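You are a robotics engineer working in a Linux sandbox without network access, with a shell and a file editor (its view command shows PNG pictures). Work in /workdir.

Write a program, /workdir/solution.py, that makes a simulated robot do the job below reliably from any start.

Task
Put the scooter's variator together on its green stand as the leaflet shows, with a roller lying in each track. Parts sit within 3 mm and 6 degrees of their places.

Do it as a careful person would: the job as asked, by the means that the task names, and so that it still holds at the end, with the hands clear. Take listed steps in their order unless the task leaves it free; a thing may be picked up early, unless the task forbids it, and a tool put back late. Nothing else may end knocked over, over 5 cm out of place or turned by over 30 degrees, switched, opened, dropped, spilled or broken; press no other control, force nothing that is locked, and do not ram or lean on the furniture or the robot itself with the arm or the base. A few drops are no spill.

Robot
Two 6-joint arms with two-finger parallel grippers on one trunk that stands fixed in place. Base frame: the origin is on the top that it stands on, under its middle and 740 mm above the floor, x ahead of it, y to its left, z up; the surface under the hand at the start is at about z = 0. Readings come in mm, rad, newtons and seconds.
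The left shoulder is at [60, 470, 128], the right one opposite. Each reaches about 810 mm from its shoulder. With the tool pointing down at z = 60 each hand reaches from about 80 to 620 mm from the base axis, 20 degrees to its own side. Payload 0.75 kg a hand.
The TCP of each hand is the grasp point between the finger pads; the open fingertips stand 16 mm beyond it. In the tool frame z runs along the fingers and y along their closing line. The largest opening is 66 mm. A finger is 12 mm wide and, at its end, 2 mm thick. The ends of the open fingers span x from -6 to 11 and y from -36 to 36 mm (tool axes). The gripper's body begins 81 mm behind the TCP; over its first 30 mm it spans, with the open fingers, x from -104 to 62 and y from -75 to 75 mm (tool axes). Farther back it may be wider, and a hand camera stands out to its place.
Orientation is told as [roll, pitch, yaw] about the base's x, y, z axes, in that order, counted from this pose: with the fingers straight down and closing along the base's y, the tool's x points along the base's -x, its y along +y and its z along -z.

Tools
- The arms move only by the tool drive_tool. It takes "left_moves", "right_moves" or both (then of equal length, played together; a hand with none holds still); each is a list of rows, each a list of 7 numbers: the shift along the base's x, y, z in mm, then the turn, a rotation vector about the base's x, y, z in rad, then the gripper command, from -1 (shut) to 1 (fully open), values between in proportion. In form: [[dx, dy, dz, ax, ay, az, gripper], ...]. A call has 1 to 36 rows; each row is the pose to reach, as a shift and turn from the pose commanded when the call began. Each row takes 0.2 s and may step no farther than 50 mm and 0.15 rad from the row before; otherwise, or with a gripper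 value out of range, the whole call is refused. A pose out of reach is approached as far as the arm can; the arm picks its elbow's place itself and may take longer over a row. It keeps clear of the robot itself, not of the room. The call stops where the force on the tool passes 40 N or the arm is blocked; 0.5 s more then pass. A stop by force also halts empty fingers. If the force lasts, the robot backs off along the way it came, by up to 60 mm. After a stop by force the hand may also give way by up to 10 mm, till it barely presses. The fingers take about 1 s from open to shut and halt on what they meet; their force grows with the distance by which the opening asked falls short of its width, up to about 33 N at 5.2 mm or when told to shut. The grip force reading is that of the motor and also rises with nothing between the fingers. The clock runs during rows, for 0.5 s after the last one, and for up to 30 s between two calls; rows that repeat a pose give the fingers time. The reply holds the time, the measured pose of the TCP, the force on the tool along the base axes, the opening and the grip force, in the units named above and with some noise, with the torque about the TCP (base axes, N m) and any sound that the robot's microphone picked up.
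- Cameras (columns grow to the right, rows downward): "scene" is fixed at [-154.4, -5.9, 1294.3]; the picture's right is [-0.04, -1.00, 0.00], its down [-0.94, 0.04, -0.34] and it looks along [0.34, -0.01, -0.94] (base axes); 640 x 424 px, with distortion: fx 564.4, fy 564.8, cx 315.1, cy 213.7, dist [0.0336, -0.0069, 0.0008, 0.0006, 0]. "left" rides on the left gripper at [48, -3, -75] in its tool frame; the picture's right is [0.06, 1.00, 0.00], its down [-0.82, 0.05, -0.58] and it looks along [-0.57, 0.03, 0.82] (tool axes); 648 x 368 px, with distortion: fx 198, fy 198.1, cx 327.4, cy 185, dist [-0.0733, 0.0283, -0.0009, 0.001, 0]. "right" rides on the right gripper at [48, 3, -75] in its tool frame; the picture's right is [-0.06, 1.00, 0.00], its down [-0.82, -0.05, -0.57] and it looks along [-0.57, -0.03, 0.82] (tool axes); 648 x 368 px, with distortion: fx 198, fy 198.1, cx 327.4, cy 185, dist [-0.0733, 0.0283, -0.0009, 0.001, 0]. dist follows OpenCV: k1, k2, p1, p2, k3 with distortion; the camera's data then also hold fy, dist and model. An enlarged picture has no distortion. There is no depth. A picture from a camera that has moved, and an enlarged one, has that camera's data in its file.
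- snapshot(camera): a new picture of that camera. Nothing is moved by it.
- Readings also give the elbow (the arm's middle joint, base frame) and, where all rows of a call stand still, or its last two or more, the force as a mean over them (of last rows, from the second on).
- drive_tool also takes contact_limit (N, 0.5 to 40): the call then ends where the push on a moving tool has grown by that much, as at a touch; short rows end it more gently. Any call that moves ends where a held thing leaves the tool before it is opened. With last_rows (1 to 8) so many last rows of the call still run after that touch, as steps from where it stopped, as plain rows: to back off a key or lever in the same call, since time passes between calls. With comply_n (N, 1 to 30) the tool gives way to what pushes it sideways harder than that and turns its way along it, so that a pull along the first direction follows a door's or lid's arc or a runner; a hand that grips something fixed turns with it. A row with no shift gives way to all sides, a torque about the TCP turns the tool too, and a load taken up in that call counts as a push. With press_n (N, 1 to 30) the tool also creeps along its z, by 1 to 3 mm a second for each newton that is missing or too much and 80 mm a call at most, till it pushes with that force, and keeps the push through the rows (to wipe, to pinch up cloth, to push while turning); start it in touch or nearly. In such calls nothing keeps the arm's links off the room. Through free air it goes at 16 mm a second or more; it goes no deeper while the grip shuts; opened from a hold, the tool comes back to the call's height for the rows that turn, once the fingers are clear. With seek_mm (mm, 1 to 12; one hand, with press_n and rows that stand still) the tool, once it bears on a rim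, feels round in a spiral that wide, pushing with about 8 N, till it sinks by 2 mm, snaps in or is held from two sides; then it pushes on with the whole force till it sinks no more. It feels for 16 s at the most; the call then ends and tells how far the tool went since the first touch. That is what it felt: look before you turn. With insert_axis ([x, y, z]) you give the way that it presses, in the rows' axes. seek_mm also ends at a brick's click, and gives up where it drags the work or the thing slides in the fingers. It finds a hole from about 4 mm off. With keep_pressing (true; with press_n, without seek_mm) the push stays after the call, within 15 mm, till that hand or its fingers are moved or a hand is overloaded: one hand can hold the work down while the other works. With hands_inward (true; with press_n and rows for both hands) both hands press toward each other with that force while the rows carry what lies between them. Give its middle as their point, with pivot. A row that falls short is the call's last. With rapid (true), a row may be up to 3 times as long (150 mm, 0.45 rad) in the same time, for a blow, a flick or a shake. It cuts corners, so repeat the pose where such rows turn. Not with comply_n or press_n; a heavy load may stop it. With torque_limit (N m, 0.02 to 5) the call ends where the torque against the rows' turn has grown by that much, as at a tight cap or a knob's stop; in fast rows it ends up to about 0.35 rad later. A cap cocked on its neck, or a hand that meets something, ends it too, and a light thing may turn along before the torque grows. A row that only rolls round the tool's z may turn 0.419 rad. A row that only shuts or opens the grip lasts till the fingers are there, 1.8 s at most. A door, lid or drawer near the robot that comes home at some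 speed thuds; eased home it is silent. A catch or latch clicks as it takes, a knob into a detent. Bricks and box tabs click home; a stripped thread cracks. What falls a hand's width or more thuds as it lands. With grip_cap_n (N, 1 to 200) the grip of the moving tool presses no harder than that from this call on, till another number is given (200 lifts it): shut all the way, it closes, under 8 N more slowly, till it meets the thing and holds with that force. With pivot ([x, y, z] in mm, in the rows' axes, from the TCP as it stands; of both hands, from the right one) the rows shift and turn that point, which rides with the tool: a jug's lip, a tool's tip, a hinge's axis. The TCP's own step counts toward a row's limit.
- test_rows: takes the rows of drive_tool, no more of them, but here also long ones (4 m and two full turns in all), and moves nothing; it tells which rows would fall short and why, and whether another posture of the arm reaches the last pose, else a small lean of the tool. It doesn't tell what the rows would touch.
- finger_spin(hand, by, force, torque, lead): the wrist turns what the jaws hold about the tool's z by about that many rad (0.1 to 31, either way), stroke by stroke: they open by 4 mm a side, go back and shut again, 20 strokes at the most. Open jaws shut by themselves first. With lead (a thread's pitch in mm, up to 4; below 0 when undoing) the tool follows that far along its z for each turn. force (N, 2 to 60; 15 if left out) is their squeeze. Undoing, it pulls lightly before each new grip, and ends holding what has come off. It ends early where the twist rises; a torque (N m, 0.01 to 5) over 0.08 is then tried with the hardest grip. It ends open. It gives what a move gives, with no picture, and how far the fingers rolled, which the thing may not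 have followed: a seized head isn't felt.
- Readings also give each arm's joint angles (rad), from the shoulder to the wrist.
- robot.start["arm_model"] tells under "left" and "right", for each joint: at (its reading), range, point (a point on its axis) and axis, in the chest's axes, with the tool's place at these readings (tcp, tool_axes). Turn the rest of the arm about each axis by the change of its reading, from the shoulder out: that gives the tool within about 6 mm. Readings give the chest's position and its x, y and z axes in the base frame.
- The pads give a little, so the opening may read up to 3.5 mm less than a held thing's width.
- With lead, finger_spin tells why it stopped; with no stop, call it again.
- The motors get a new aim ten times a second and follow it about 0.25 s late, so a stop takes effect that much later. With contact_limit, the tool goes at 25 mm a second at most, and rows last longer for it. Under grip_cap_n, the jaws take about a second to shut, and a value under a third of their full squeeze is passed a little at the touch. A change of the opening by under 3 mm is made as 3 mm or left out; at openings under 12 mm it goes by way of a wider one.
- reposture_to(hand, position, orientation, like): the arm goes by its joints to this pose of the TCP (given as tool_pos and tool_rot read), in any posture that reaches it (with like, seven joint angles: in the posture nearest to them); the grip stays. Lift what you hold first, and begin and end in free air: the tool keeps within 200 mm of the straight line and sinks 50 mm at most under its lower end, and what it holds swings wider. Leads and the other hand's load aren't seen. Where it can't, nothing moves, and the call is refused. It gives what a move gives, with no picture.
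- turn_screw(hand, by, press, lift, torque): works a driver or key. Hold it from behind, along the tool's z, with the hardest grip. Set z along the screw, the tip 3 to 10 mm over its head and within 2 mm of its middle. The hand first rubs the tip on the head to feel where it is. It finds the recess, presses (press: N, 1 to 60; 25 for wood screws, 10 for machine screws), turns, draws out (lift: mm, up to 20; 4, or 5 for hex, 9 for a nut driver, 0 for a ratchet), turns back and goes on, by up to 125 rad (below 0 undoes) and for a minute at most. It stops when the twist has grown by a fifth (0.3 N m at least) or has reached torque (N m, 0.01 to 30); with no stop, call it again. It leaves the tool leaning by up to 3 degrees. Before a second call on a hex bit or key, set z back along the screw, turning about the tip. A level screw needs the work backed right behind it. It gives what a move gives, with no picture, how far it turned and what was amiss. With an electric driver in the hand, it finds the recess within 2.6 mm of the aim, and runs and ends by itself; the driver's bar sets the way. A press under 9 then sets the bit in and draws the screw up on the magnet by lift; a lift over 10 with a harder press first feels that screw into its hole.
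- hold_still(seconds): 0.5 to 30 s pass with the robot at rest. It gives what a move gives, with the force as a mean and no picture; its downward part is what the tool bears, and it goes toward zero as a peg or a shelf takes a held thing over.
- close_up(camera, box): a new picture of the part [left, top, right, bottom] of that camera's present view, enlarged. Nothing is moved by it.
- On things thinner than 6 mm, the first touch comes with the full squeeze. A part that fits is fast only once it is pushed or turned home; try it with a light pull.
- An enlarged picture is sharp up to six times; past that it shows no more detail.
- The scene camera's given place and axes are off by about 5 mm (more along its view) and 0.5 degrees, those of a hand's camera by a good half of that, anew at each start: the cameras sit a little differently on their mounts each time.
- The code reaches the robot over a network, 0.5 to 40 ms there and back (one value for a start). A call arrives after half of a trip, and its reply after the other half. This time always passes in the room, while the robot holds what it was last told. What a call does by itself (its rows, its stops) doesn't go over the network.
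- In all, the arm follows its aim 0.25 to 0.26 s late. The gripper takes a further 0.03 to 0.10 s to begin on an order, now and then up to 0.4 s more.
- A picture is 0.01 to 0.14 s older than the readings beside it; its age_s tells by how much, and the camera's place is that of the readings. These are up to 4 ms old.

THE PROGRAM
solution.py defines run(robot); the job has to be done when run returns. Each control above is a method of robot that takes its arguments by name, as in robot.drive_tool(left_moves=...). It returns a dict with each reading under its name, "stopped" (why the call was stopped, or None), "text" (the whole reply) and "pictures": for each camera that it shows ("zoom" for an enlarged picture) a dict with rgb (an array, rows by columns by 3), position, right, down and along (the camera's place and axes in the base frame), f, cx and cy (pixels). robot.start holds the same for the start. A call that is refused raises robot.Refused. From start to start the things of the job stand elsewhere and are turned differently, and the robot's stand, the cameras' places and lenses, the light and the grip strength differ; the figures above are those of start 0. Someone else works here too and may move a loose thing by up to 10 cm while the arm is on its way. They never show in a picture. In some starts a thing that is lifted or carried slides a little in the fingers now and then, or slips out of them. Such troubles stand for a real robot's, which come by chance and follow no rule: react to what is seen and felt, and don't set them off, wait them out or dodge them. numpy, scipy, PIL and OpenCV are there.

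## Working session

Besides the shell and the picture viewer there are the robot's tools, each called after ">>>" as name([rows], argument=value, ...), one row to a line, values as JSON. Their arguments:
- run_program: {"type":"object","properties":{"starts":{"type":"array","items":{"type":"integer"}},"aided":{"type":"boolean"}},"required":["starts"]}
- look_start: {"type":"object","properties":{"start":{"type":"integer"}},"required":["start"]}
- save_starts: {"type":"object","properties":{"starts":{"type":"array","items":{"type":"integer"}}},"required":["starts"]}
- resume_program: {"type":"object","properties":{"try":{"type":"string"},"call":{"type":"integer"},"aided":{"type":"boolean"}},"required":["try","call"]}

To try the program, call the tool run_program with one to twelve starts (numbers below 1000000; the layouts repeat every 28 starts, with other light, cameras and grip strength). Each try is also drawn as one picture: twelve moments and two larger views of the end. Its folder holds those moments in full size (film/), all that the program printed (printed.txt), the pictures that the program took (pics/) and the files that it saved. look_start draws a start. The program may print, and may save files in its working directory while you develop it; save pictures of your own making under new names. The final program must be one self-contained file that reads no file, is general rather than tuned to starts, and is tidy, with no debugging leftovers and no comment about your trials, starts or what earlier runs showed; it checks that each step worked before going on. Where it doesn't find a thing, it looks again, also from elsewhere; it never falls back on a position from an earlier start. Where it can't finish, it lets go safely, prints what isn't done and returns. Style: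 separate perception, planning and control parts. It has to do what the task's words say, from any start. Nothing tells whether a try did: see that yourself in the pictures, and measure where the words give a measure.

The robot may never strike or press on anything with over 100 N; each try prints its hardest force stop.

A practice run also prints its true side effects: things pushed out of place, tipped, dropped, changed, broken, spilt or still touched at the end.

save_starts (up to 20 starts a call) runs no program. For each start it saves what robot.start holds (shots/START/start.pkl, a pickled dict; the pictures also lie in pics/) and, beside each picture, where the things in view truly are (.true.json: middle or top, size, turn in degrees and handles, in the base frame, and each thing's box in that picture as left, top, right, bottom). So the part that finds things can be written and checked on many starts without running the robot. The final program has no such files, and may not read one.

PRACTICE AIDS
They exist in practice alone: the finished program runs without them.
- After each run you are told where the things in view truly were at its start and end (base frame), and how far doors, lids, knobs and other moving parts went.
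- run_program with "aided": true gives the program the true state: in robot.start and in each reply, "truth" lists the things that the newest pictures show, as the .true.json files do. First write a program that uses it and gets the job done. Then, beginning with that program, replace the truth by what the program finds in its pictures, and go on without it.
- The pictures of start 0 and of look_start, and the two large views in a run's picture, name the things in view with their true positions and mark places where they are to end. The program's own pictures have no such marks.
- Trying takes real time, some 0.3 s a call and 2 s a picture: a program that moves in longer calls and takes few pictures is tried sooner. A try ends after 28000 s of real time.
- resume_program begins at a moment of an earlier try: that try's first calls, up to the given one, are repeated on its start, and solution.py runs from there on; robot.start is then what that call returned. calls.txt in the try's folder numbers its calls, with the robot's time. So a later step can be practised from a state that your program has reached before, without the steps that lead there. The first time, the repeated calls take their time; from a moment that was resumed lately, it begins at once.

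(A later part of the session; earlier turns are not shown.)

```bash
cd /workdir; cat src/j_job.py
```

```text
# ----------------------------------------------------------------------------------------------
# Control: getting about and looking
# ----------------------------------------------------------------------------------------------

# Where to look for the pulley, in the robot's frame.
PULLEY_QUARTERS = ([300, -130, 0], [260, -20, 0], [340, -230, 0], [280, 80, 0])
# Looks at the pulley: distance, yaw, slant.
SIGHTS = {'right': ((220, 70, 30), (200, 150, 10), (200, -60, 10)), 'left': ((330, -70, 40), (360, -92, 52))}
# Looks into the pulley: distance, yaw, slant.
INSPECTIONS = ((135, 50, 0), (135, 140, 12), (135, -30, 12))
# Looks over the work top: arm, target in the robot's frame, distance, yaw, slant.
OUTLOOKS = ([(0, (280, y, 0), 340, 90, slant) for y, slant in ((-30, 15), (-200, 5), (-370, 0))]
            + [(1, (280, y, 0), 340, -90, slant) for y, slant in ((130, 5), (290, 0))])
FURTHER_OUTLOOKS = [(int(y > 0), (x, y, 0), 280, yaw, slant) for y in (-320, -180, -40, 100, 240, 380)
                    for x, yaw, slant in ((430, 0, 25), (130, -110 * np.sign(y), 20))]


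class Scout:
    """Moves the arms clear of all things, and keeps the scene up to date with what their cameras show."""

    def __init__(self, robot):
        self.robot, self.calibration, self.scene = robot, Calibration(robot.start), Scene()
        self.arms = [Arm(robot, side, self.calibration) for side in SIDES]
        self.busy, self.letdowns, self.pulley_lost = None, [], False

    def terrain(self, without=None):
        return Terrain(self.calibration.base, self.scene, without)

    def way(self, arm, goal, opening=0.):
        way = route(arm, self.terrain(), arm.hand(), goal, max(opening, arm.width), arm.load())
        if way is None:
            raise Trouble(f'there is no free way for the {arm.side} hand')
        return way

    def use(self, arm):
        """Gets the other arm out of the way."""
        other = self.busy
        if other not in (None, arm) and np.linalg.norm((other.hand() - other.rest())[:3, 3]) > 30:
            other.go(*self.way(other, other.rest(), other.opening))
        self.busy = arm

    def travel(self, arm, goal):
        """Takes the open hand to a pose in free air; tells whether it got there."""
        if arm.joints_for(goal) is None:
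            return False
        self.use(arm)
        try:
            way = self.way(arm, goal, FULL_OPENING if arm.hand()[2, 3] > 95 else 0)
            if not arm.accepts(*way):
                return False
            arm.go(*way)
            if arm.opening < FULL_OPENING:
                arm.grip(FULL_OPENING)
        except Trouble:
            arm.back_off()
            return False
        return True

    def get_bearings(self):
        """Finds the pulley and the fingers, and from those how the arms truly stand; then the parts."""
        right, left = self.arms
        left.jump(left.posture(left.rest()))
        for target in PULLEY_QUARTERS:
            right.jump(right.posture(vantage(right, target, 360, 0, 5)))
            overview, joints = right.look(), right.q
            if self.take_sighting(right, *self.spot_pulley(right, overview)):
                break
        else:
            raise Trouble('the pulley was not found')
        for arm in self.arms:
            for sight in SIGHTS[arm.side]:
                if self.travel(arm, vantage(arm, 50 * Z, *sight)):
                    view = arm.look(45 * Z, 70)
                    self.take_sighting(arm, view, find_pulley(view, np.eye(4)))
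                    arm.measure_fingers()
            if arm is right:
                overview.pose = right.camera(joints)
                self.scene.leaflet = find_leaflet(overview)
            self.survey([outlook for outlook in OUTLOOKS if self.arms[outlook[0]] is arm])

    def spot_pulley(self, arm, overview):
        """A closer view of the green stand that an overview shows, and the pulley's fit in it."""
        stand = find_stand(overview, self.calibration.base)
        view = arm.look(stand + 40 * Z, 100)
        return view, find_pulley(view, pose(point=stand), np.radians(np.arange(0, 360, 10)))

    def take_sighting(self, arm, view, fit):
        if is_pulley(fit):
            self.calibration.add(arm.side, arm.q, inv(fit.pose) @ view.pose)
        return is_pulley(fit)

    def follow_pulley(self, arm):
        """Notes where the pulley, which may have been shifted, stands now as seen from the hand."""
        pulley, middle = self.scene.pulley, 60 * Z
        view = arm.look(apply(pulley, middle), max([55] + [2 * RADII[part.kind] for part in arm.load()]))
        others = self.scene.bodies()[1:] + [(MESHES[part.kind], arm.hand() @ part.pose) for part in arm.load()]
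        fit = match(view, PULLEY, pulley, spread_of(1, 2), 0, others, middle)
        if fit.score < 0.65:
            wider = match(view, PULLEY, pulley, spread_of([1, 1, 5], 8), 15, others, middle,
                          reaches=(14, 10, 8, 6, 5, 4, 3, 3, 3))
            fit = max(fit, wider, key=lambda fit: fit.score)
        self.pulley_lost = not is_pulley(fit)
        if self.pulley_lost:
            raise Trouble('the pulley is not where it was')
        self.scene.pulley = levelled(fit.pose, middle)

    def seek_pulley(self):
        """Looks from high up for the pulley when it has been moved far."""
        arm, base = self.arms[0], self.calibration.base
        for target in [self.scene.pulley[:3, 3], *apply(base, PULLEY_QUARTERS)]:
            if self.travel(arm, vantage(arm, target, 330, 20, 5)):
                _, fit = self.spot_pulley(arm, arm.look())
                if is_pulley(fit):
                    self.scene.pulley, self.pulley_lost = levelled(fit.pose, 60 * Z), False
                    return
        raise Trouble('the pulley was not found again')

    def doubts(self, point):
        """How often a part was expected here in vain or gave trouble."""
        return sum(np.linalg.norm((point - other)[:2]) < 15 for other in self.letdowns)

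    def is_news(self, point):
        """Whether a part could lie here that is not known yet."""
        x, y, _ = apply(inv(self.calibration.base), point)
        known = any(np.linalg.norm((point - part.pose[:3, 3])[:2]) < RADII[part.kind] + 6 for part in self.scene.parts())
        return (x > -20 and abs(y) < 480 and np.hypot(x, y) > 50 and not known and self.doubts(point) < 4
                and not self.scene.on_leaflet(point) and not (self.scene.on_stand(point) and not self.letdowns))

    def scan(self, arm, target, radius):
        """Takes a closer look at each spot that may be a missing part."""
        scene = self.scene
        if scene.leaflet is None:
            scene.leaflet = find_leaflet(arm.look())
        wide = arm.look(target, radius)
        for kind in NEEDED:
            spots = [spot for spot in find_spots(wide, kind, target, 280) if self.is_news(spot)]
            for spot in spots[:NEEDED[kind] + 3]:
                kinds = [k for k in dict.fromkeys((kind, 'boss')) if k in scene.missing()]
                if kinds and self.is_news(spot):
                    view = arm.look(spot, RADII[kind] + 30)
                    part = next(filter(None, (recognise(view, k, spot, scene) for k in kinds)), None)
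                    if part and self.is_news(part.pose[:3, 3]) and not scene.is_in_line(part, view.pose[:3, 3]):
                        scene.loose.append(part)

    def survey(self, outlooks):
        """Looks for missing parts from one outlook after the other until none is missing."""
        for index, target, distance, yaw, slant in outlooks:
            arm, target = self.arms[index], apply(self.calibration.base, target)
            if self.scene.missing() and self.travel(arm, vantage(arm, target, distance, yaw, slant, 7)):
                self.scan(arm, target, 0.46 * distance)

    def search(self):
        """Looks for what is missing, first round the place where something last went wrong."""
        outlooks = OUTLOOKS + FURTHER_OUTLOOKS
        if self.letdowns:
            target = apply(inv(self.calibration.base), self.letdowns[-1]) * [1, 1, 0]
            index = int(target[1] > 0)
            yaw = np.degrees(heading(target - self.arms[index].chain.points[1]))
            outlooks = [(index, target, 290, yaw + turn, 20) for turn in (0, 60)] + outlooks
        self.survey(outlooks)

    def check_seat(self, arm, index, finally_so):
        """Looks whether a seat is filled. If it is not and that is final, notes a part that has stuck there."""
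        scene, seat = self.scene, self.scene.seat(index)
        scene.seated.discard(index)
        view = arm.look(seat.pose[:3, 3], RADII[seat.kind] + 10 + finally_so * seat.entry / 3)
        if is_seated(view, seat, scene.bodies()):
            scene.seated.add(index)
        elif finally_so:
            self.letdowns.append(seat.pose[:3, 3])
            scene.loose += filter(None, [find_stuck(view, seat, scene.bodies())])

    def inspect(self, indices, sights):
        """Checks these seats from one sight after the other (None: from where the hand is) till all are seen filled."""
        arm = self.arms[0]
        for sight in sights:
            if indices and (sight is None or self.travel(arm, vantage(arm, apply(self.scene.pulley, 60 * Z), *sight))):
                self.follow_pulley(arm)
                for index in indices:
                    self.check_seat(arm, index, sight is sights[-1])
                indices = [index for index in indices if index not in self.scene.seated]
        if indices:
            raise Trouble(f'a {SEATS[indices[0]].kind} is not seen in its seat')


# ----------------------------------------------------------------------------------------------
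# Control: the job, step by step
# ----------------------------------------------------------------------------------------------

# In the pulley the fingertips stay above `lowest_tips` and open by `spare`, clear of its bush, stops and ribs.
# A part has most play if it is aimed `outward` of its seat by so much, as it enters and as it ends.
Fitting = namedtuple('Fitting', 'lowest_tips spare outward')
FITTINGS = {'boss': Fitting(55.7, 4, (0, 0)), 'roller': Fitting(59.3, 2.4, (0.8, 0.8)),
            'slide': Fitting(59.3, 3.5, (-0.7, 0.2)), 'plate': Fitting(66, 5, (0, 0)), 'collar': Fitting(74, 5, (0, 0))}


class Job(Scout):
    def choose_plan(self, part, seat, approved=None):
        """The best plan that the robot accepts, or has `approved` before, and the way to its start."""
        terrain = self.terrain()
        planner = Planner(self.arms, self.terrain(part), part, max(self.doubts(part.pose[:3, 3]) - 1, 0))
        for plan in islice(planner.plans(seat), 60):
            arm, hand, load = plan.arm, plan.grasp.hand, [Part(part.kind, inv(plan.grasp.hand) @ part.pose)]
            onward = route(arm, planner.terrain, raised(hand, HOVER + 10), raised(plan.hover, 12), plan.grasp.width, load)
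            if onward:
                self.use(arm)
                way = route(arm, terrain, arm.hand(), raised(hand, HOVER + 12), plan.grasp.opening + 8)
                known = approved and approved.arm is arm and is_near(hand, approved.grasp.hand, 3, 0.1)
                if way and (known or arm.accepts(*way, hand)):
                    return plan, way
        self.scene.forget(part)
        raise Trouble(f'there is no way to take a {part.kind}')

    def reach_for(self, part, seat):
        """Brings a hand over a part and looks at it from there; gives the part as seen and the plan for it."""
        last = None
        for _ in range(6):
            plan, way = self.choose_plan(part, seat, last)
            arm, hover, middle = plan.arm, raised(plan.grasp.hand, HOVER), part.pose[:3, 3]
            if last and last.arm is arm and is_near(arm.hand(), hover, 12, 0.3):
                return part, plan
            arm.opening = plan.grasp.opening + 8
            arm.come_down(*way[:-1], hover)
            self.scene.forget(part)
            seen = recognise(arm.look(middle, RADII[part.kind] + 12), part.kind, middle, self.scene, part.pose)
            if seen is None:
                raise Trouble(f'a {part.kind} is not where it was')
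            part, last = seen, plan
            self.scene.loose.append(part)
        raise Trouble(f'a {part.kind} looks different each time')

    def pick(self, arm, part, grasp):
        arm.opening = grasp.opening
        arm.align(raised(grasp.hand, HOVER), TIPS, 0.9)
        arm.touch_down(grasp.hand)
        if arm.height_over(grasp.hand, TIPS) > 3.5:
            raise Trouble(f'the fingers do not get round a {part.kind}')
        if np.linalg.norm(arm.miss(grasp.hand, TIPS, arm.q)[:2]) > 1.5:
            arm.trim(grasp.hand, TIPS, arm.q)
        arm.grip(0)
        if not -4.5 < arm.width - grasp.width < 2.5:
            arm.grip(grasp.opening)
            raise Trouble(f'the fingers missed a {part.kind}')
        self.scene.forget(part)
        arm.held, arm.grasp = Part(part.kind, inv(grasp.hand) @ part.pose), grasp
        arm.lift(HOVER + 10)

    def carry(self, arm, hover):
        """Brings the held part to hover somewhere, and looks how it lies in the fingers there."""
        arm.come_down(*self.way(arm, raised(hover, 12))[:-1], hover)
        if not arm.look_at_held():
            raise Trouble(f'a {arm.held.kind} is not in the hand as it should be')

    def put_down(self, arm, release):
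        arm.touch_down(raised(release, -0.5))
        self.scene.loose.append(arm.let_go(7))
        arm.lift(HOVER + 15)

    def take_aim(self, arm, index):
        """The hand's pose, turned much as it is, that seats the held part in the pulley as that is seen now."""
        self.follow_pulley(arm)
        return min(seatings(self.scene.seat(index), arm.held.pose),
                   key=lambda hand: np.linalg.norm(rotvec(inv(hand) @ arm.hand())))

    def push_home(self, arm, seat, release):
        """Feeds the held part in and lowers it as far as the fingers may go; tells whether it got there."""
        lowest_tips, _, outward = FITTINGS[seat.kind]
        entering, ending = (shift(*by * seat.pose[:3, 0]) @ release for by in outward)
        nose = arm.held.pose[:3, 3] + 19 * Z * (seat.kind == 'boss')
        end = max(lowest_tips - release[2, 3], -0.5)
        entered = raised(entering, seat.entry - 6 if seat.entry - 9 > end else end)
        arm.align(raised(entering, seat.entry - 1.5), nose, 0.4, 6)
        arm.dip(entered, nose)
        if not arm.ease_in(entered, nose):
            return False
        if seat.entry - 9 > end:
            arm.lower(raised(ending, end), nose)
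            arm.ease_in(raised(ending, end), nose)
        arm.look_at_held(self.scene.bodies())
        return lies_in(seat, arm.hand() @ arm.held.pose, max(end, 0) + 3.5, 9)

    def insert(self, arm, index):
        kind, _, entry = SEATS[index]
        release = self.take_aim(arm, index)
        for _ in range(4):
            arm.come_down(raised(release, entry + 4.5))
            if not arm.look_at_held():
                raise Trouble(f'the {kind} is not in the hand as it should be')
            release = self.take_aim(arm, index)
            if self.push_home(arm, self.scene.seat(index), release):
                break
            arm.go(raised(arm.hand(), release[2, 3] + entry + 8 - arm.hand()[2, 3]), slow=100)
        else:
            raise Trouble(f'the {kind} does not go in')
        arm.let_go(FITTINGS[kind].spare)
        arm.go(raised(arm.hand(), 16), raised(arm.hand(), 40))
        self.inspect([index], (None, *INSPECTIONS))

    def advance(self, index):
        """Seats a part, or else turns one or brings it nearer."""
        if self.pulley_lost:
            self.seek_pulley()
        self.search()
        seat = self.scene.seat(index)
        candidates = [part for part in self.scene.loose if part.kind == seat.kind]
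        if not candidates:
            print(f'No loose {seat.kind} is in sight.')
            del self.letdowns[:-1]
            alike = {k for k, other in enumerate(SEATS) if other.kind == seat.kind}
            return self.inspect(sorted(alike - self.scene.seated), INSPECTIONS)
        part = min(candidates, key=lambda part: 100 * self.doubts(part.pose[:3, 3])
                   + np.linalg.norm((part.pose[:3, 3] - self.arms[0].shoulder())[:2]))
        where = part.pose[:3, 3]
        self.letdowns.append(where)
        part, plan = self.reach_for(part, seat)
        self.pick(plan.arm, part, plan.grasp)
        self.letdowns = [point for point in self.letdowns if np.linalg.norm((point - where)[:2]) > 15]
        arm = plan.arm
        self.carry(arm, plan.hover)
        if plan.spot is None:
            self.insert(arm, index)
        else:
            self.put_down(arm, resting(*arm.held, arm.hand()[:3, :3], plan.spot))

    def recover(self):
        """Gets the busy hand empty and into free air."""
        arm = self.busy
        where = arm.hand()[:3, 3]
        arm.back_off()
        if arm.held and arm.width < 5:
            self.letdowns.append(where)
            arm.held = None
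        if arm.held:
            planner = Planner(self.arms, self.terrain(), Part(arm.held.kind, arm.hand() @ arm.held.pose))
            spots = planner.free_spots(arm, True) + planner.free_spots(arm, False)
            ends = (planner.set_down(arm, arm.held.pose, arm.grasp.lean, arm.grasp.opening, spots, drop) for drop in (0, 3, 8))
            release, _ = next(filter(None, ends), (None, None))
            if release is None:
                raise Trouble(f'there is no place to set the {arm.held.kind} down')
            arm.come_down(*self.way(arm, raised(release, 22))[:-1], raised(release, 10))
            self.put_down(arm, release)

    def attempt(self, step, *arguments):
        """Runs a step; tells whether it worked."""
        try:
            step(*arguments)
        except (Trouble, self.robot.Refused) as trouble:
            print('Setback:', trouble)
            return False
        return True

    def assemble(self):
        """Fills the seats in the leaflet's order, and looks over all that the plate will hide before it goes on."""
        setbacks, inspected = [0] * len(SEATS), False
        for _ in range(90):
            index = min(set(range(len(SEATS))) - self.scene.seated, default=None)
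            if index is None or setbacks[index] > 5:
                return
            if SEATS[index].kind == 'plate' and not inspected and not self.pulley_lost:
                worked = inspected = self.attempt(self.inspect, range(index), INSPECTIONS)
            else:
                worked = self.attempt(self.advance, index)
            setbacks[index] += not worked
            if not worked and not any(self.attempt(self.recover) for _ in range(3)):
                return

    def withdraw(self):
        """Lets go, low over whatever is beneath, of a part that is still held, and takes the hand away."""
        arm = self.busy
        if arm and arm.held:
            points = apply(arm.hand() @ arm.held.pose, MESHES[arm.held.kind].vertices)
            self.put_down(arm, raised(arm.hand(), -self.terrain().headroom(points, 0)))
        self.use(None)


def run(robot):
    job = Job(robot)
    if job.attempt(job.get_bearings):
        job.assemble()
    job.attempt(job.withdraw)
    undone = [seat.kind for index, seat in enumerate(SEATS) if index not in job.scene.seated]
    print('Not done; still to be fitted: ' + ', '.join(undone) if undone else 'The variator is put together.')
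```

```bash
cd /workdir; cat src/i_arm.py
```

```text
# ----------------------------------------------------------------------------------------------
# Control: one arm with soft, sticking joints, its fingers and its camera
# ----------------------------------------------------------------------------------------------

FULL_OPENING = 66.
BIAS_LIMITS = np.array([5, 15, 12, 6, 7, 6]) / 1000
SHOULDER, WRIST, TIPS = np.eye(6)[1], np.eye(6)[3:], np.zeros(3)


class Trouble(Exception):
    """A step did not work out."""


class Arm:
    """Moves the hand (origin midway between the fingertips) to true poses in the pulley's frame."""

    def __init__(self, robot, side, calibration):
        self.robot, self.side, self.calibration = robot, side, calibration
        self.chain = calibration.chains[side]
        self.hand_in_camera = inv(calibration.mounts[side]) @ shift(5, 0, 13)
        self.lens = View(robot.start['pictures'][side])
        self.opening, self.bias, self.finger_score = FULL_OPENING, np.zeros(6), 0.5
        self.held = self.grasp = None
        self.note(robot.start)
        self.command = self.q + self.resistance(self.q)[0]

    def note(self, reply):
        self.q, self.width = self.chain.joints_of(reply), reply[self.side + '_width']

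    def camera(self, q=None):
        return self.calibration.camera(self.side, self.q if q is None else q)

    def hand(self, q=None):
        return self.camera(q) @ self.hand_in_camera

    def shoulder(self):
        return apply(self.calibration.base, self.chain.points[1])

    def hub(self):
        """A point in free air from which the hand gets everywhere."""
        return apply(self.calibration.base, [260, np.sign(self.chain.points[1, 1]) * 130, 150])

    def rest(self):
        """Where the hand waits, out of the other's way."""
        return self.calibration.base @ pose(DOWN, [290, np.sign(self.chain.points[1, 1]) * 400, 220])

    def joints_for(self, hand, near=None):
        """The joint readings at which the hand truly has this pose; None if it is out of reach."""
        offsets = self.calibration.offsets[self.side]
        tool = inv(self.calibration.base) @ hand @ inv(self.calibration.mounts[self.side] @ self.hand_in_camera)
        q = self.chain.upright_posture(tool) if near is None else self.chain.solve(tool, near + offsets)
        return None if q is None else q - offsets

    def posture(self, hand):
        """The joint readings for a pose that has been planned, or that lies close by the hand."""
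        q = self.joints_for(hand)
        if q is None and np.linalg.norm((hand - self.hand())[:3, 3]) < 60:
            q = self.joints_for(hand, self.q)
        if q is None:
            raise Trouble(f"a pose is out of the {self.side} arm's reach")
        return q

    def resistance(self, q):
        """How far the command has to lead each joint: against its load, and against its friction."""
        levers = -self.chain.jacobian(q)[1][5] / 100
        load = np.array([0, 5.2, 0, 0, 0, 0]) - levers * [0, 5.2, 3.7, 6, 5.5, 0]
        friction = np.array([5.2, 0, 0, 3, 3.1, 6.5]) + np.abs(levers) * [0, 2.9, 3.05, 0, 0, 0]
        return load / 1000 + self.bias, friction / 1000

    def learn(self, lag):
        self.bias = np.clip(self.bias + lag, -BIAS_LIMITS, BIAS_LIMITS)

    def rows_for(self, commands):
        """Rows for drive_tool through these joint commands, none too long, each with its command."""
        rows, last = [], self.command
        for command in commands:
            step = pose_step(inv(self.chain.forward(last)) @ self.chain.forward(command))
            count = int(1 + max(np.linalg.norm(step[:3]) / 0.145, np.linalg.norm(step[3:]) / 48))
            rows += [last + (command - last) * k / count for k in range(1, count + 1)]
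            last = command
        return rows

    def moves_to(self, commands):
        origin, grip = self.chain.forward(self.command), float(np.clip(2 * self.opening / FULL_OPENING - 1, -1, 1))
        return {self.side + '_moves': [[*(tool[:3, 3] - origin[:3, 3]).tolist(), *rotvec(tool @ inv(origin)).tolist(), grip]
                                       for tool in map(self.chain.forward, commands)]}

    def send(self, commands):
        rows = self.rows_for(commands)
        for first in range(0, len(rows), 36):
            reply = self.robot.drive_tool(**self.moves_to(rows[first:first + 36]))
            self.note(reply)
            self.command = rows[first:first + 36][-1]
            if reply['stopped']:
                self.command = self.q + self.resistance(self.q)[0]
                raise Trouble(f"the {self.side} arm was stopped: {reply['stopped']}")

    def follow(self, path):
        """Runs through these joint readings, one a row, and leaves each joint at rest in its play."""
        commands, last, lead = [], self.q, np.zeros(6)
        for q in path:
            load, friction = self.resistance(q)
            if np.abs(q - last).max() > 1e-6:
                lead = np.clip((q - last) / 0.0005, -1, 1) * (np.abs(q - last) > 0.0002)
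            commands.append(q + load + lead * friction)
            last = q
        self.send(commands + [commands[-1], last + load])

    def line(self, start, goal, slow=0.):
        """Joint readings along a straight line between two sets of them; the last `slow` mm go slowly."""
        a, b = self.hand(start)[:3, 3], self.hand(goal)[:3, 3]
        length = max(np.linalg.norm(b - a), 1e-6)
        turn = 4 * max(np.linalg.norm(rotvec(inv(self.hand(q)) @ self.hand(q + (goal - start) / 4)))
                       for q in (start, (start + goal) / 2))
        share = max(1 - slow / length, 0)
        fast, gentle = int(np.ceil(share * max(length / 38, turn / 0.125))), int(np.ceil(min(slow, length) / 3))
        path = []
        for t in np.r_[np.linspace(0, share, fast + 1)[1:], np.linspace(share, 1, gentle + 1)[1:]]:
            between = start + (goal - start) * t
            q = self.joints_for(pose(self.hand(between)[:3, :3], a + (b - a) * t), between)
            path.append(between if q is None or np.abs(q - between).max() > 0.7 else q)
        return path

    def path_through(self, goals, slow=0.):
        path = [self.q]
        for k, goal in enumerate(goals, 1):
            q = self.posture(goal)
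            path += self.line(path[-1], q, slow if k == len(goals) else 0) + [q] * (k < len(goals))
        return path[1:]

    def accepts(self, *goals):
        """Whether the robot will let the hand pass through these poses."""
        path = self.path_through(goals)[::-1]
        reply = self.robot.test_rows(**self.moves_to(path[::len(path) // 36 + 1][::-1]))
        return not any('fall short' in key for key in reply)

    def go(self, *goals, slow=0.):
        """Moves along straight lines through these poses."""
        self.follow(self.path_through(goals, slow))
        if np.linalg.norm(self.hand()[:3, 3] - goals[-1][:3, 3]) > 20:
            raise Trouble(f'the {self.side} hand did not get where it should')

    def come_down(self, *goals):
        """Ends a way with a slow descent in free air, and learns from it how far the joints sag."""
        above = raised(goals[-1], 12)
        self.go(*goals[:-1], above, goals[-1], slow=13)
        aim = self.posture(goals[-1])
        moved = np.abs(aim - self.posture(above)) > 0.006
        self.learn(0.5 * (aim - self.q) * moved)

    def height_over(self, goal, point):
        return (apply(self.hand(), point) - apply(goal, point))[2]

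    def dipped(self, by):
        """The joint readings once the shoulder alone has lowered the hand by this much."""
        return self.q + SHOULDER * 0.01 * by / (self.hand() - self.hand(self.q + 0.01 * SHOULDER))[2, 3]

    def miss(self, goal, point, q):
        """How far a point that rides with the hand is from plumb over its place, and the turn lacking (mm at 30 mm)."""
        hand = self.hand(q)
        return np.r_[(apply(goal, point) - apply(hand, point))[:2], 30 * rotvec(goal @ inv(hand))[2]]

    def wrist_step(self, goal, point, q):
        """The change of the wrist's joints, which stick least, that makes up for the miss at these readings."""
        miss = self.miss(goal, point, q)
        slopes = np.array([miss - self.miss(goal, point, q + 1e-4 * joint) for joint in WRIST]) / 1e-4
        return np.linalg.solve(slopes @ slopes.T + 20 * np.eye(3), slopes @ miss) @ WRIST

    def sway(self, q, swing, pace, count):
        """Sways the wrist ever less widely about these readings, which frees it, and a part, from friction."""
        load, friction = self.resistance(q)
        middle = q + load + SHOULDER * friction * (q[1] > self.q[1] + 0.001)
        offsets = [(1 - k / count) * np.sign(np.cos(k * pace + np.radians([-45, 45, 135]))) for k in range(count + 1)]
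        self.send([middle + swing * (offset * [0.8, 1, 1.2]) @ WRIST for offset in offsets] + [q + load])

    def trim(self, goal, point, q):
        aim = self.q + self.wrist_step(goal, point, q)
        self.sway(aim, 0.017, np.pi, 10)
        self.learn(0.3 * np.clip(aim - self.q, -0.004, 0.004) * WRIST.sum(0))

    def align(self, goal, point, tolerance, over=0.):
        """Sets the hand `over` a goal so that a point that rides with it gets there by the shoulder alone."""
        for attempt in range(10):
            height = self.height_over(goal, point)
            q = self.dipped(height * (over > 0))
            tilt, miss = angle_between(self.hand()[:3, 2], goal[:3, 2]), self.miss(goal, point, q)
            if np.linalg.norm(miss[:2]) > 4 or tilt > 0.04 or (over and not -3 < height - over < 5):
                self.come_down(raised(goal, over))
            elif np.linalg.norm(miss) > tolerance * (1 + attempt / 4):
                self.trim(goal, point, q)
            else:
                return
        raise Trouble(f'the {self.side} hand does not settle where it should')

    def dip(self, goal, point):
        """Lowers a point that rides with the hand by the shoulder alone, so that no other joint jerks it aside."""
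        height = self.height_over(goal, point)
        self.follow(np.linspace(self.q, self.dipped(height), int(abs(height) / 2.5) + 2)[1:])

    def lower(self, goal, point):
        """Takes a point that rides with the hand slowly to its place, turning only in the arm's own plane."""
        axis = self.calibration.base[:3, :3] @ self.chain.frames(self.q)[2][1]
        hand = turned(self.hand(), rot(axis * (axis @ rotvec(goal @ inv(self.hand())))))
        self.go(shift(*(apply(goal, point) - apply(hand, point))) @ hand, slow=100)

    def touch_down(self, goal):
        """Lowers the fingertips to a goal, urging them on if friction holds them a little short of it."""
        self.lower(goal, TIPS)
        short = self.height_over(goal, TIPS)
        if 1.8 < short < 8:
            self.dip(raised(goal, -min(0.6 * short, 2.5)), TIPS)

    def ease_in(self, goal, point):
        """Presses lightly and sways while a held part stands on an edge short of its goal; tells whether it is there."""
        for swing in (0.018, 0.027):
            height = self.height_over(goal, point)
            if height > 1.8:
                q = self.dipped(min(height, 4))
                self.sway(q + self.wrist_step(goal, point, self.dipped(1)), swing, np.pi / 2, 16)
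                if 3.5 < self.height_over(goal, point) < height - 2:
                    self.lower(goal, point)
        return self.height_over(goal, point) < 1.8

    def lift(self, by):
        """Raises the hand by this much, or as nearly as the arm reaches."""
        goals = (raised(self.hand(), share * by) for share in (1, 0.7, 0.4))
        goal = next((goal for goal in goals if self.joints_for(goal) is not None), None)
        if goal is not None:
            self.go(goal)

    def jump(self, q):
        """Goes to these joint readings in free air by the robot's own way, which also makes the command known."""
        q = q + self.resistance(q)[0]
        tool = self.chain.forward(q)
        angles = Rotation.from_matrix(tool[:3, :3] @ DOWN).as_euler('xyz')
        reply = self.robot.reposture_to(hand=self.side, position=tool[:3, 3].tolist(),
                                        orientation=angles.tolist(), like=np.insert(q, 2, 0).tolist())
        self.note(reply)
        self.command = q

    def back_off(self):
        """Gets the hand up into free air and the command known again."""
        if self.hand()[2, 3] < 125:
            self.lift(35)
        self.bias = np.zeros(6)
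        self.jump(self.q)

    def load(self):
        return [self.held] if self.held else []

    def let_go(self, spare):
        """Opens the fingers by this much; gives the part where it is left."""
        part, self.held = Part(self.held.kind, self.hand() @ self.held.pose), None
        self.grip(self.grasp.width + spare)
        return part

    def grip(self, opening):
        self.opening = opening
        self.send([self.command])

    def look(self, point=None, radius=None):
        """An enlarged picture that shows `radius` mm round a point, or else the whole view."""
        camera, size = self.camera(), self.lens.size
        if point is None:
            picture = self.robot.snapshot(camera=self.side)['pictures'][self.side]
        else:
            seen = apply(inv(camera), point)
            half = size / size[1] * np.clip(radius * self.lens.f[1] / max(seen[2], 1), size[1] / 12, size[1] / 2)
            middle = np.clip(self.lens.project(seen), half, size - half)
            box = np.round(np.r_[middle - half, middle + half]).astype(int).tolist()
            picture = self.robot.close_up(camera=self.side, box=box)['pictures']['zoom']
        view = View(picture)
        view.pose, view.covers = camera, [(finger_mesh(self.width), self.hand_in_camera)]
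        return view

    def measure_fingers(self):
        if self.finger_score < 0.9:
            fit = find_fingers(self.look(self.hand()[:3, 3], 33), self.hand_in_camera, self.width)
            if fit.score > self.finger_score:
                self.hand_in_camera, self.finger_score = fit.pose, fit.score

    def look_at_held(self, others=()):
        """Notes how the part lies in the fingers now; tells whether it was seen there."""
        kind, expected = self.held
        for radius in (6, 15) * (self.width > 5):
            view = self.look(apply(self.hand(), expected[:3, 3]), RADII[kind] + radius)
            place = find_held(view, kind, self.hand(), expected, others, radius)
            if place is not None:
                self.held = Part(kind, place)
                return True
        return False
```

```bash
cd /workdir; cat src/h_plans.py src/g_terrain.py
```

```text
# ----------------------------------------------------------------------------------------------
# Planning: grasps, places to set a part down, and ways. Poses are the hand's, in the pulley's frame.
# ----------------------------------------------------------------------------------------------

HOVER = 24.

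# A plan takes a part by `grasp` and carries it to `hover`, over a free `spot` or else over the seat.
Grasp = namedtuple('Grasp', 'hand width opening lean cost')
Plan = namedtuple('Plan', 'arm grasp hover spot')


def hand_axes(yaw, lean):
    """The hand pointing down, leaned so that its tips point along the yaw."""
    return rot_z(yaw) @ rot(-Y * lean) @ DOWN


def raised(place, by):
    return shift(z=by) @ place


def turns_left(kind, axes):
    """How many quarter turns a part lacks of lying as it will in the pulley."""
    upward = axes[2, 2]
    if kind == 'roller':
        return int(abs(upward) > 0.7)
    return int(abs(upward) < 0.7) + 2 * int(upward < -0.7 and kind in ('slide', 'plate'))


def stance(part):
    """Axes of the part as it lies: z up, and x along its own z unless that stands upright."""
    axes = part.pose[:3, :3]
    along = axes[:, 0 if abs(axes[2, 2]) > 0.7 else 2]
    if part.kind == 'slide' or abs(axes[2, 2]) > 0.7:
        k = np.argmax(np.abs(axes[2]))
        up = axes[:, k] * np.sign(axes[2, k])
    else:
        up = unit(Z - along * along[2])
    return np.c_[along, np.cross(up, along), up]


def grasps(part, for_seat):
    """The ways to take a part: those fit for seating it, or else all that hold it safely."""
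    kind, frame, mesh = part.kind, stance(part), MESHES[part.kind]
    standing = abs(part.pose[2, 2]) > 0.7
    yaws = range(0, 360, 15 if standing and kind != 'slide' else 90)
    leans = (0, 10, -10, 20, -20, 30, -30, 40, -40, 45, -45, 50, -50)
    depths = {'collar': (1,), 'plate': (2.3,), 'slide': (1.5, -1.5)}.get(kind, (3.5, 1))
    if for_seat:
        yaws = {'roller': (90, 270), 'slide': (0, 180)}.get(kind, yaws)
        leans = leans if kind == 'roller' else (0,)
        depths = {'boss': (-2.5,), 'roller': (-3,), 'slide': (-1,)}.get(kind, depths)
    anchors = [apply(part.pose, Z * 6.5 * (kind == 'plate'))]
    if kind == 'boss':
        anchors = [part.pose[:3, 3] + way * 9 for way in ([frame[:, 2]] if standing else [frame[:, 0], -frame[:, 0]])]
    for yaw, lean in product(np.radians(yaws), np.radians(leans)):
        axes = frame @ hand_axes(yaw, lean)
        width = 22.9 if kind == 'plate' else np.ptp(mesh.vertices @ (part.pose[:3, :3].T @ axes[:, 1]))
        safe_depths = depths if kind == 'slide' or abs(lean) > 0.5 else depths[:1]
        flat_faces = kind == 'slide' or abs(axes[:, 1] @ part.pose[:3, 2]) > 0.7
        play = (0, 3.5, -3.5, 6.5, -6.5) if not for_seat and (flat_faces or not standing) else (0,)
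        for anchor, depth, aside, spare in product(anchors if width < 30 else [], safe_depths, play, (11, 6)):
            cost = (abs(lean) + 0.5 * (spare < 8) + 0.3 * (kind == 'slide' and width > 11.6)
                    + 0.2 * depths.index(depth) + 0.1 * abs(aside))
            tips = anchor + depth * axes[:, 2] + aside * np.cross(axes[:, 1], frame[:, 2])
            yield Grasp(pose(axes, tips), width, width + spare, lean, cost)


def seatings(seat, held):
    """The poses of the hand that put a part, held in it at this pose, in its seat."""
    if seat.kind == 'roller':
        both = [hand_axes(heading(seat.pose[:, 0]) + flip, 0) for flip in (0, np.pi)]
        return [pose(axes, seat.pose[:3, 3] - axes @ held[:3, 3]) for axes in both]
    if held[2, 2] > 0:
        held = held @ UPSIDE_DOWN
    spins = SPINS.get(seat.kind, np.radians(range(0, 360, 30)))
    return [seat.pose @ pose(rot_z(spin)) @ inv(held) for spin in spins]


def strain(arm, hand):
    """How awkward a pose is to work at and to lift from; None if it is out of reach or the wrist too straight."""
    q, lifted = arm.joints_for(hand), arm.joints_for(raised(hand, HOVER + 15))
    if q is None or lifted is None or min(q[4], lifted[4]) < 0.4:
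        return None
    return 0.04 * q[5] ** 2 + 0.1 * q[3] ** 2 + max(0.7 - q[4], 0) + max(1 - q[2], 0) + 0.05 * np.abs(q - arm.q).sum()


class Planner:
    """Plans the next move of one part among the others; after `failures` with it, in other ways."""

    def __init__(self, arms, terrain, part, failures=0):
        self.arms, self.terrain, self.part, self.failures = arms, terrain, part, failures
        self.shapes, self.spots = {}, {}
        lowest = apply(part.pose, MESHES[part.kind].vertices)[:, 2].min()
        self.sunk = np.clip(min(terrain.height[terrain.cell(part.pose[:3, 3])], BOARD_TOP) - lowest, 0, 9)

    def has_room(self, hand, opening, least=0):
        key = round(opening)
        if key not in self.shapes:
            self.shapes[key] = hand_points(key)
        points, rooms = self.shapes[key]
        return self.terrain.headroom(apply(hand, points), np.maximum(rooms, least)) > 0

    def reachable_grasps(self, arm, for_seat):
        rated = [(strain(arm, grasp.hand), grasp) for grasp in grasps(self.part, for_seat)
                 if self.has_room(raised(grasp.hand, self.sunk), grasp.opening)]
        whims = np.random.default_rng(self.failures).uniform(0, 0.5 * self.failures, len(rated))
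        return sorted((grasp._replace(cost=grasp.cost + cost + whim + 0.7 * self.is_cramped(grasp))
                       for (cost, grasp), whim in zip(rated, whims) if cost is not None), key=lambda grasp: grasp.cost)

    def is_cramped(self, grasp):
        return not self.has_room(raised(grasp.hand, self.sunk + 2.2), grasp.opening, 1)

    def plans(self, seat):
        """Plans that bring the part nearer to its seat, the best first."""
        lacking = turns_left(self.part.kind, self.part.pose)
        direct = () if lacking else islice(self.seating_plans(seat), 10)
        if self.failures < 2:
            yield from direct
        options = [(arm, grasp) for arm in self.arms for grasp in self.reachable_grasps(arm, False)]
        for turning, handy in ((True, True), (True, False), (False, True)) if lacking else ((False, True),):
            rated = [(grasp.cost + (grasp.lean - turn) ** 2 * turning + grasp.lean ** 2 * turning
                      + 0.15 * self.arms.index(arm), turn, arm, grasp)
                     for arm, grasp in options for turn in ((-np.pi / 2, np.pi / 2) if turning else (0,))
                     if not turning or self.helps(grasp, turn, lacking)]
            for _, turn, arm, grasp in sorted(rated, key=lambda entry: entry[0]):
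                spots = [spot for spot in self.free_spots(arm, handy)
                         if turning or np.linalg.norm(spot - self.part.pose[:3, 3]) > 50]
                end = self.set_down(arm, inv(grasp.hand) @ self.part.pose, grasp.lean - turn, grasp.opening, spots)
                if end:
                    yield Plan(arm, grasp, raised(end[0], 10), end[1])
        yield from direct

    def seating_plans(self, seat):
        arm, clear = self.arms[0], SHAFT_TOP + 12 - apply(seat.pose, MESHES[seat.kind].vertices)[:, 2].min()
        for grasp in self.reachable_grasps(arm, True):
            rated = [(strain(arm, raised(hand, seat.entry)), hand)
                     for hand in seatings(seat, inv(grasp.hand) @ self.part.pose)]
            rated = [entry for entry in rated if entry[0] is not None]
            if rated:
                yield Plan(arm, grasp, raised(min(rated, key=lambda entry: entry[0])[1], clear), None)

    def helps(self, grasp, turn, lacking):
        """Whether this quarter turn about the closing line sets the part more nearly right, fingers on top."""
        after = pose(hand_axes(0, grasp.lean - turn)) @ inv(grasp.hand) @ self.part.pose
        return (abs(grasp.lean - turn) < 0.9 and turns_left(self.part.kind, after) < lacking
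                and (self.part.kind != 'boss' or after[2, 3] < 0))

    def free_spots(self, arm, handy):
        """Bare places that this arm reaches, and the seating arm too if they are to be `handy`."""
        if (arm, handy) not in self.spots:
            shoulders = [a.shoulder() for a in ((arm, self.arms[0]) if handy else (arm,))]
            rated = []
            for x, y in product(range(130, 460, 12), range(-330, 330, 12)):
                spot = apply(arm.calibration.base, [x, y, 0])
                farthest = max(np.linalg.norm((spot - shoulder)[:2]) for shoulder in shoulders)
                floor = self.terrain.level_floor(spot, RADII[self.part.kind] + 8) if farthest < 560 else None
                if floor is not None:
                    crowded = sum(self.terrain.level_floor(spot, radius) is None for radius in (28, 36, 44))
                    cost = max(farthest - 500, 0) + 15 * crowded + 0.15 * np.linalg.norm(spot) + max(200 - x, 0)
                    rated.append((cost, np.r_[spot[:2], floor]))
            self.spots[arm, handy] = [spot for _, spot in sorted(rated, key=lambda entry: entry[0])][:60]
        return self.spots[arm, handy]

    def trouble_ahead(self, place):
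        """How awkward the seating arm will find it to stand the part up, if it is left lying on its side like this."""
        if abs(place[2, 2]) > 0.7 or self.part.kind == 'roller':
            return 0
        tops = [place[:3, 2]] if self.part.kind == 'slide' else [place[:3, 2], -place[:3, 2]]
        hands = [pose(hand_axes(heading(-way * top), way * 0.75), place[:3, 3]) for top in tops for way in (1, -1)]
        return min(filter(None, (strain(self.arms[0], hand) for hand in hands if self.has_room(raised(hand, 4), 23))), default=9)

    def set_down(self, arm, held, lean, opening, spots, drop=0.):
        """The hand's pose that sets the part down with this lean and the free spot for it, or None."""
        rated = []
        for spot in spots:
            for yaw in heading(spot - arm.shoulder()) + np.radians(range(0, 360, 30)):
                hand = resting(self.part.kind, held, hand_axes(yaw, lean), spot + drop * Z)
                cost = strain(arm, hand) if self.has_room(hand, opening) else None
                if cost is not None:
                    rated.append((cost + self.trouble_ahead(hand @ held), hand, spot))
            if any(cost < 9 for cost, *_ in rated):
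                break
        return min(rated, key=lambda entry: entry[0])[1:] if rated else None


def resting(kind, held, axes, spot):
    """The hand's pose, with about these axes, in which the held part rests squarely on a spot."""
    axes = swing(stance(Part(kind, pose(axes) @ held))[:, 2], Z) @ axes
    part = pose(axes) @ held
    lowest = apply(part, MESHES[kind].vertices)[:, 2].min()
    return pose(axes, spot - np.r_[part[:2, 3], lowest])


def route(arm, terrain, start, goal, opening, load=()):
    """Poses to pass on the way to a goal so that the hand and its load stay clear; None if there are none."""
    points = np.vstack([hand_points(opening)[0]] + [apply(part.pose, MESHES[part.kind].vertices[::3]) for part in load])

    def at_least(place, height):
        return raised(place, max(height - place[2, 3], 0))

    def is_clear(way):
        joints = [arm.q if np.allclose(place, arm.hand()) else arm.joints_for(place) for place in way]
        if any(q is None for q in joints):
            return False
        path = np.array([joints[0]] + [q for a, b in zip(joints, joints[1:]) for q in arm.line(a, b)])
        hands = [arm.hand(a + (b - a) * t) for a, b in zip(path, path[1:]) for t in (0.3, 0.7, 1)]
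        return all(terrain.headroom(apply(hand, points), len(ROOMS) - 1) > 4 for hand in hands)
    heights = sorted(product((0, 55, 75, 105, 140, 180), repeat=2), key=lambda pair: sum(pair) + abs(pair[0] - pair[1]) / 3)
    for vias in ([], [pose(end[:3, :3], arm.hub()) for end in (start, goal)]):
        tried = set()
        for pair in heights:
            first, last = at_least(start, pair[0]), at_least(goal, pair[1])
            if (first[2, 3], last[2, 3]) not in tried and is_clear([first, *vias, last]):
                return [first] * int(first[2, 3] > start[2, 3]) + [*vias, last] + [goal] * int(last[2, 3] > goal[2, 3])
            tried.add((first[2, 3], last[2, 3]))
    return None


def vantage(arm, target, distance, yaw, slant, off=10):
    """The hand's pose whose camera sees a target from this far and this slant, `off` degrees beside its tips' way."""
    yaw, slant, off = np.radians([yaw, slant, off])
    axes = hand_axes(yaw, slant - off)
    camera = np.asarray(target) - distance * hand_axes(yaw, slant)[:, 2]
    return pose(axes, camera - axes @ inv(arm.hand_in_camera)[:3, 3])
# ----------------------------------------------------------------------------------------------
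# Planning: the room that the hand needs and the room that there is
# ----------------------------------------------------------------------------------------------

ROOMS = np.array([2, 5, 10])


def hand_points(opening):
    """Points on the hand, in its own frame, and for each the index of the room that it needs."""
    points = [[x, side * (opening / 2 + y), -back]
              for back in (0, 3, 6, 10, 14, 19, 25, 32, 40, 49, 59, 70, 81) for side in (-1, 1)
              for x in np.linspace(-5 - 0.367 * back, 5 + 0.226 * back, 5) for y in (0.1 * back, 1.5 + 0.366 * back)]
    for backs, xs, ys in (((92, 127), (-25, 25), (-75, 75)), ((86, 125), (35, 62), (-24, 24)),
                          ((104, 145), (-107, -45), (-32, 32)), ((150, 220), (-40, 40), (-40, 40))):
        points += [[x, y, -back] for back in backs for x in np.linspace(*xs, 4) for y in np.linspace(*ys, 9)]
    points = np.array(points)
    return points, np.digitize(-points[:, 2], [22, 75])


class Terrain:
    """A map of how high things stand, one cell a millimetre, widened by each of the ROOMS."""

    CORNER, SIZE = np.array([-480, -640]), (860, 1440)

    def __init__(self, base, scene, without=None):
        cells = np.moveaxis(np.indices(self.SIZE, np.float32), 0, -1) + self.CORNER.astype(np.float32)

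        def distance(point):
            return np.hypot(cells[..., 0] - point[0], cells[..., 1] - point[1])
        height = (BOARD_TOP * on_board(cells)).astype(np.float32)
        for mesh, place in [(RAILS, np.eye(4)), *scene.bodies(without)]:
            height = np.maximum(height, self.tops(mesh, place))
        foot, half = (shift(165), 280) if scene.leaflet is None else (scene.leaflet, LEAFLET_WIDTH / 2 + 3)
        behind, beside = np.moveaxis((cells - foot[:2, 3]) @ foot[:2, :2], -1, 0)
        card = LEAFLET_SLOPE * (behind + 3) * (np.abs(beside) < half)
        to_mast = distance(base[:3, 3])
        mast = np.select([to_mast < 22, to_mast < 40, to_mast < 50], [2000, 115, 50])
        feet = [np.select([r < 70, r < 125], [200, 30]) for r in (distance(apply(base, [60, y, 0])) for y in (-470, 470))]
        self.height = np.max([height, card, mast, *feet], axis=0).astype(np.float32)
        self.widened = np.array([cv2.dilate(self.height, cv2.getStructuringElement(cv2.MORPH_ELLIPSE, (2 * r + 1,) * 2))
                                 for r in ROOMS])

    def tops(self, mesh, place):
        corners = apply(place, mesh.vertices)[mesh.faces[mesh.normals @ place[2, :3] > 0.02]]
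        height = np.zeros(self.SIZE, np.float32)
        for face in corners[np.argsort(corners[..., 2].max(1))]:
            cv2.fillConvexPoly(height, np.round(face[:, :2] - self.CORNER).astype(np.int32)[:, ::-1].copy(),
                               float(face[:, 2].max()))
        return height

    def cell(self, points):
        return tuple(np.clip(np.round(points[..., :2] - self.CORNER).astype(int), 0, np.array(self.SIZE) - 1).T)

    def headroom(self, points, rooms):
        """By how much the lowest of these points clears what is under and beside it."""
        return np.min(points[:, 2] - self.widened[(rooms, *self.cell(points))] - 0.7 * ROOMS[rooms])

    def level_floor(self, point, radius):
        """The floor's height if it is flat and bare this far round a point, else None."""
        i, j = self.cell(point)
        patch = self.height[i - radius:i + radius + 1, j - radius:j + radius + 1]
        return float(patch.max()) if patch.size and np.ptp(patch) < 0.1 and patch.max() < BOARD_TOP + 1 else None
```

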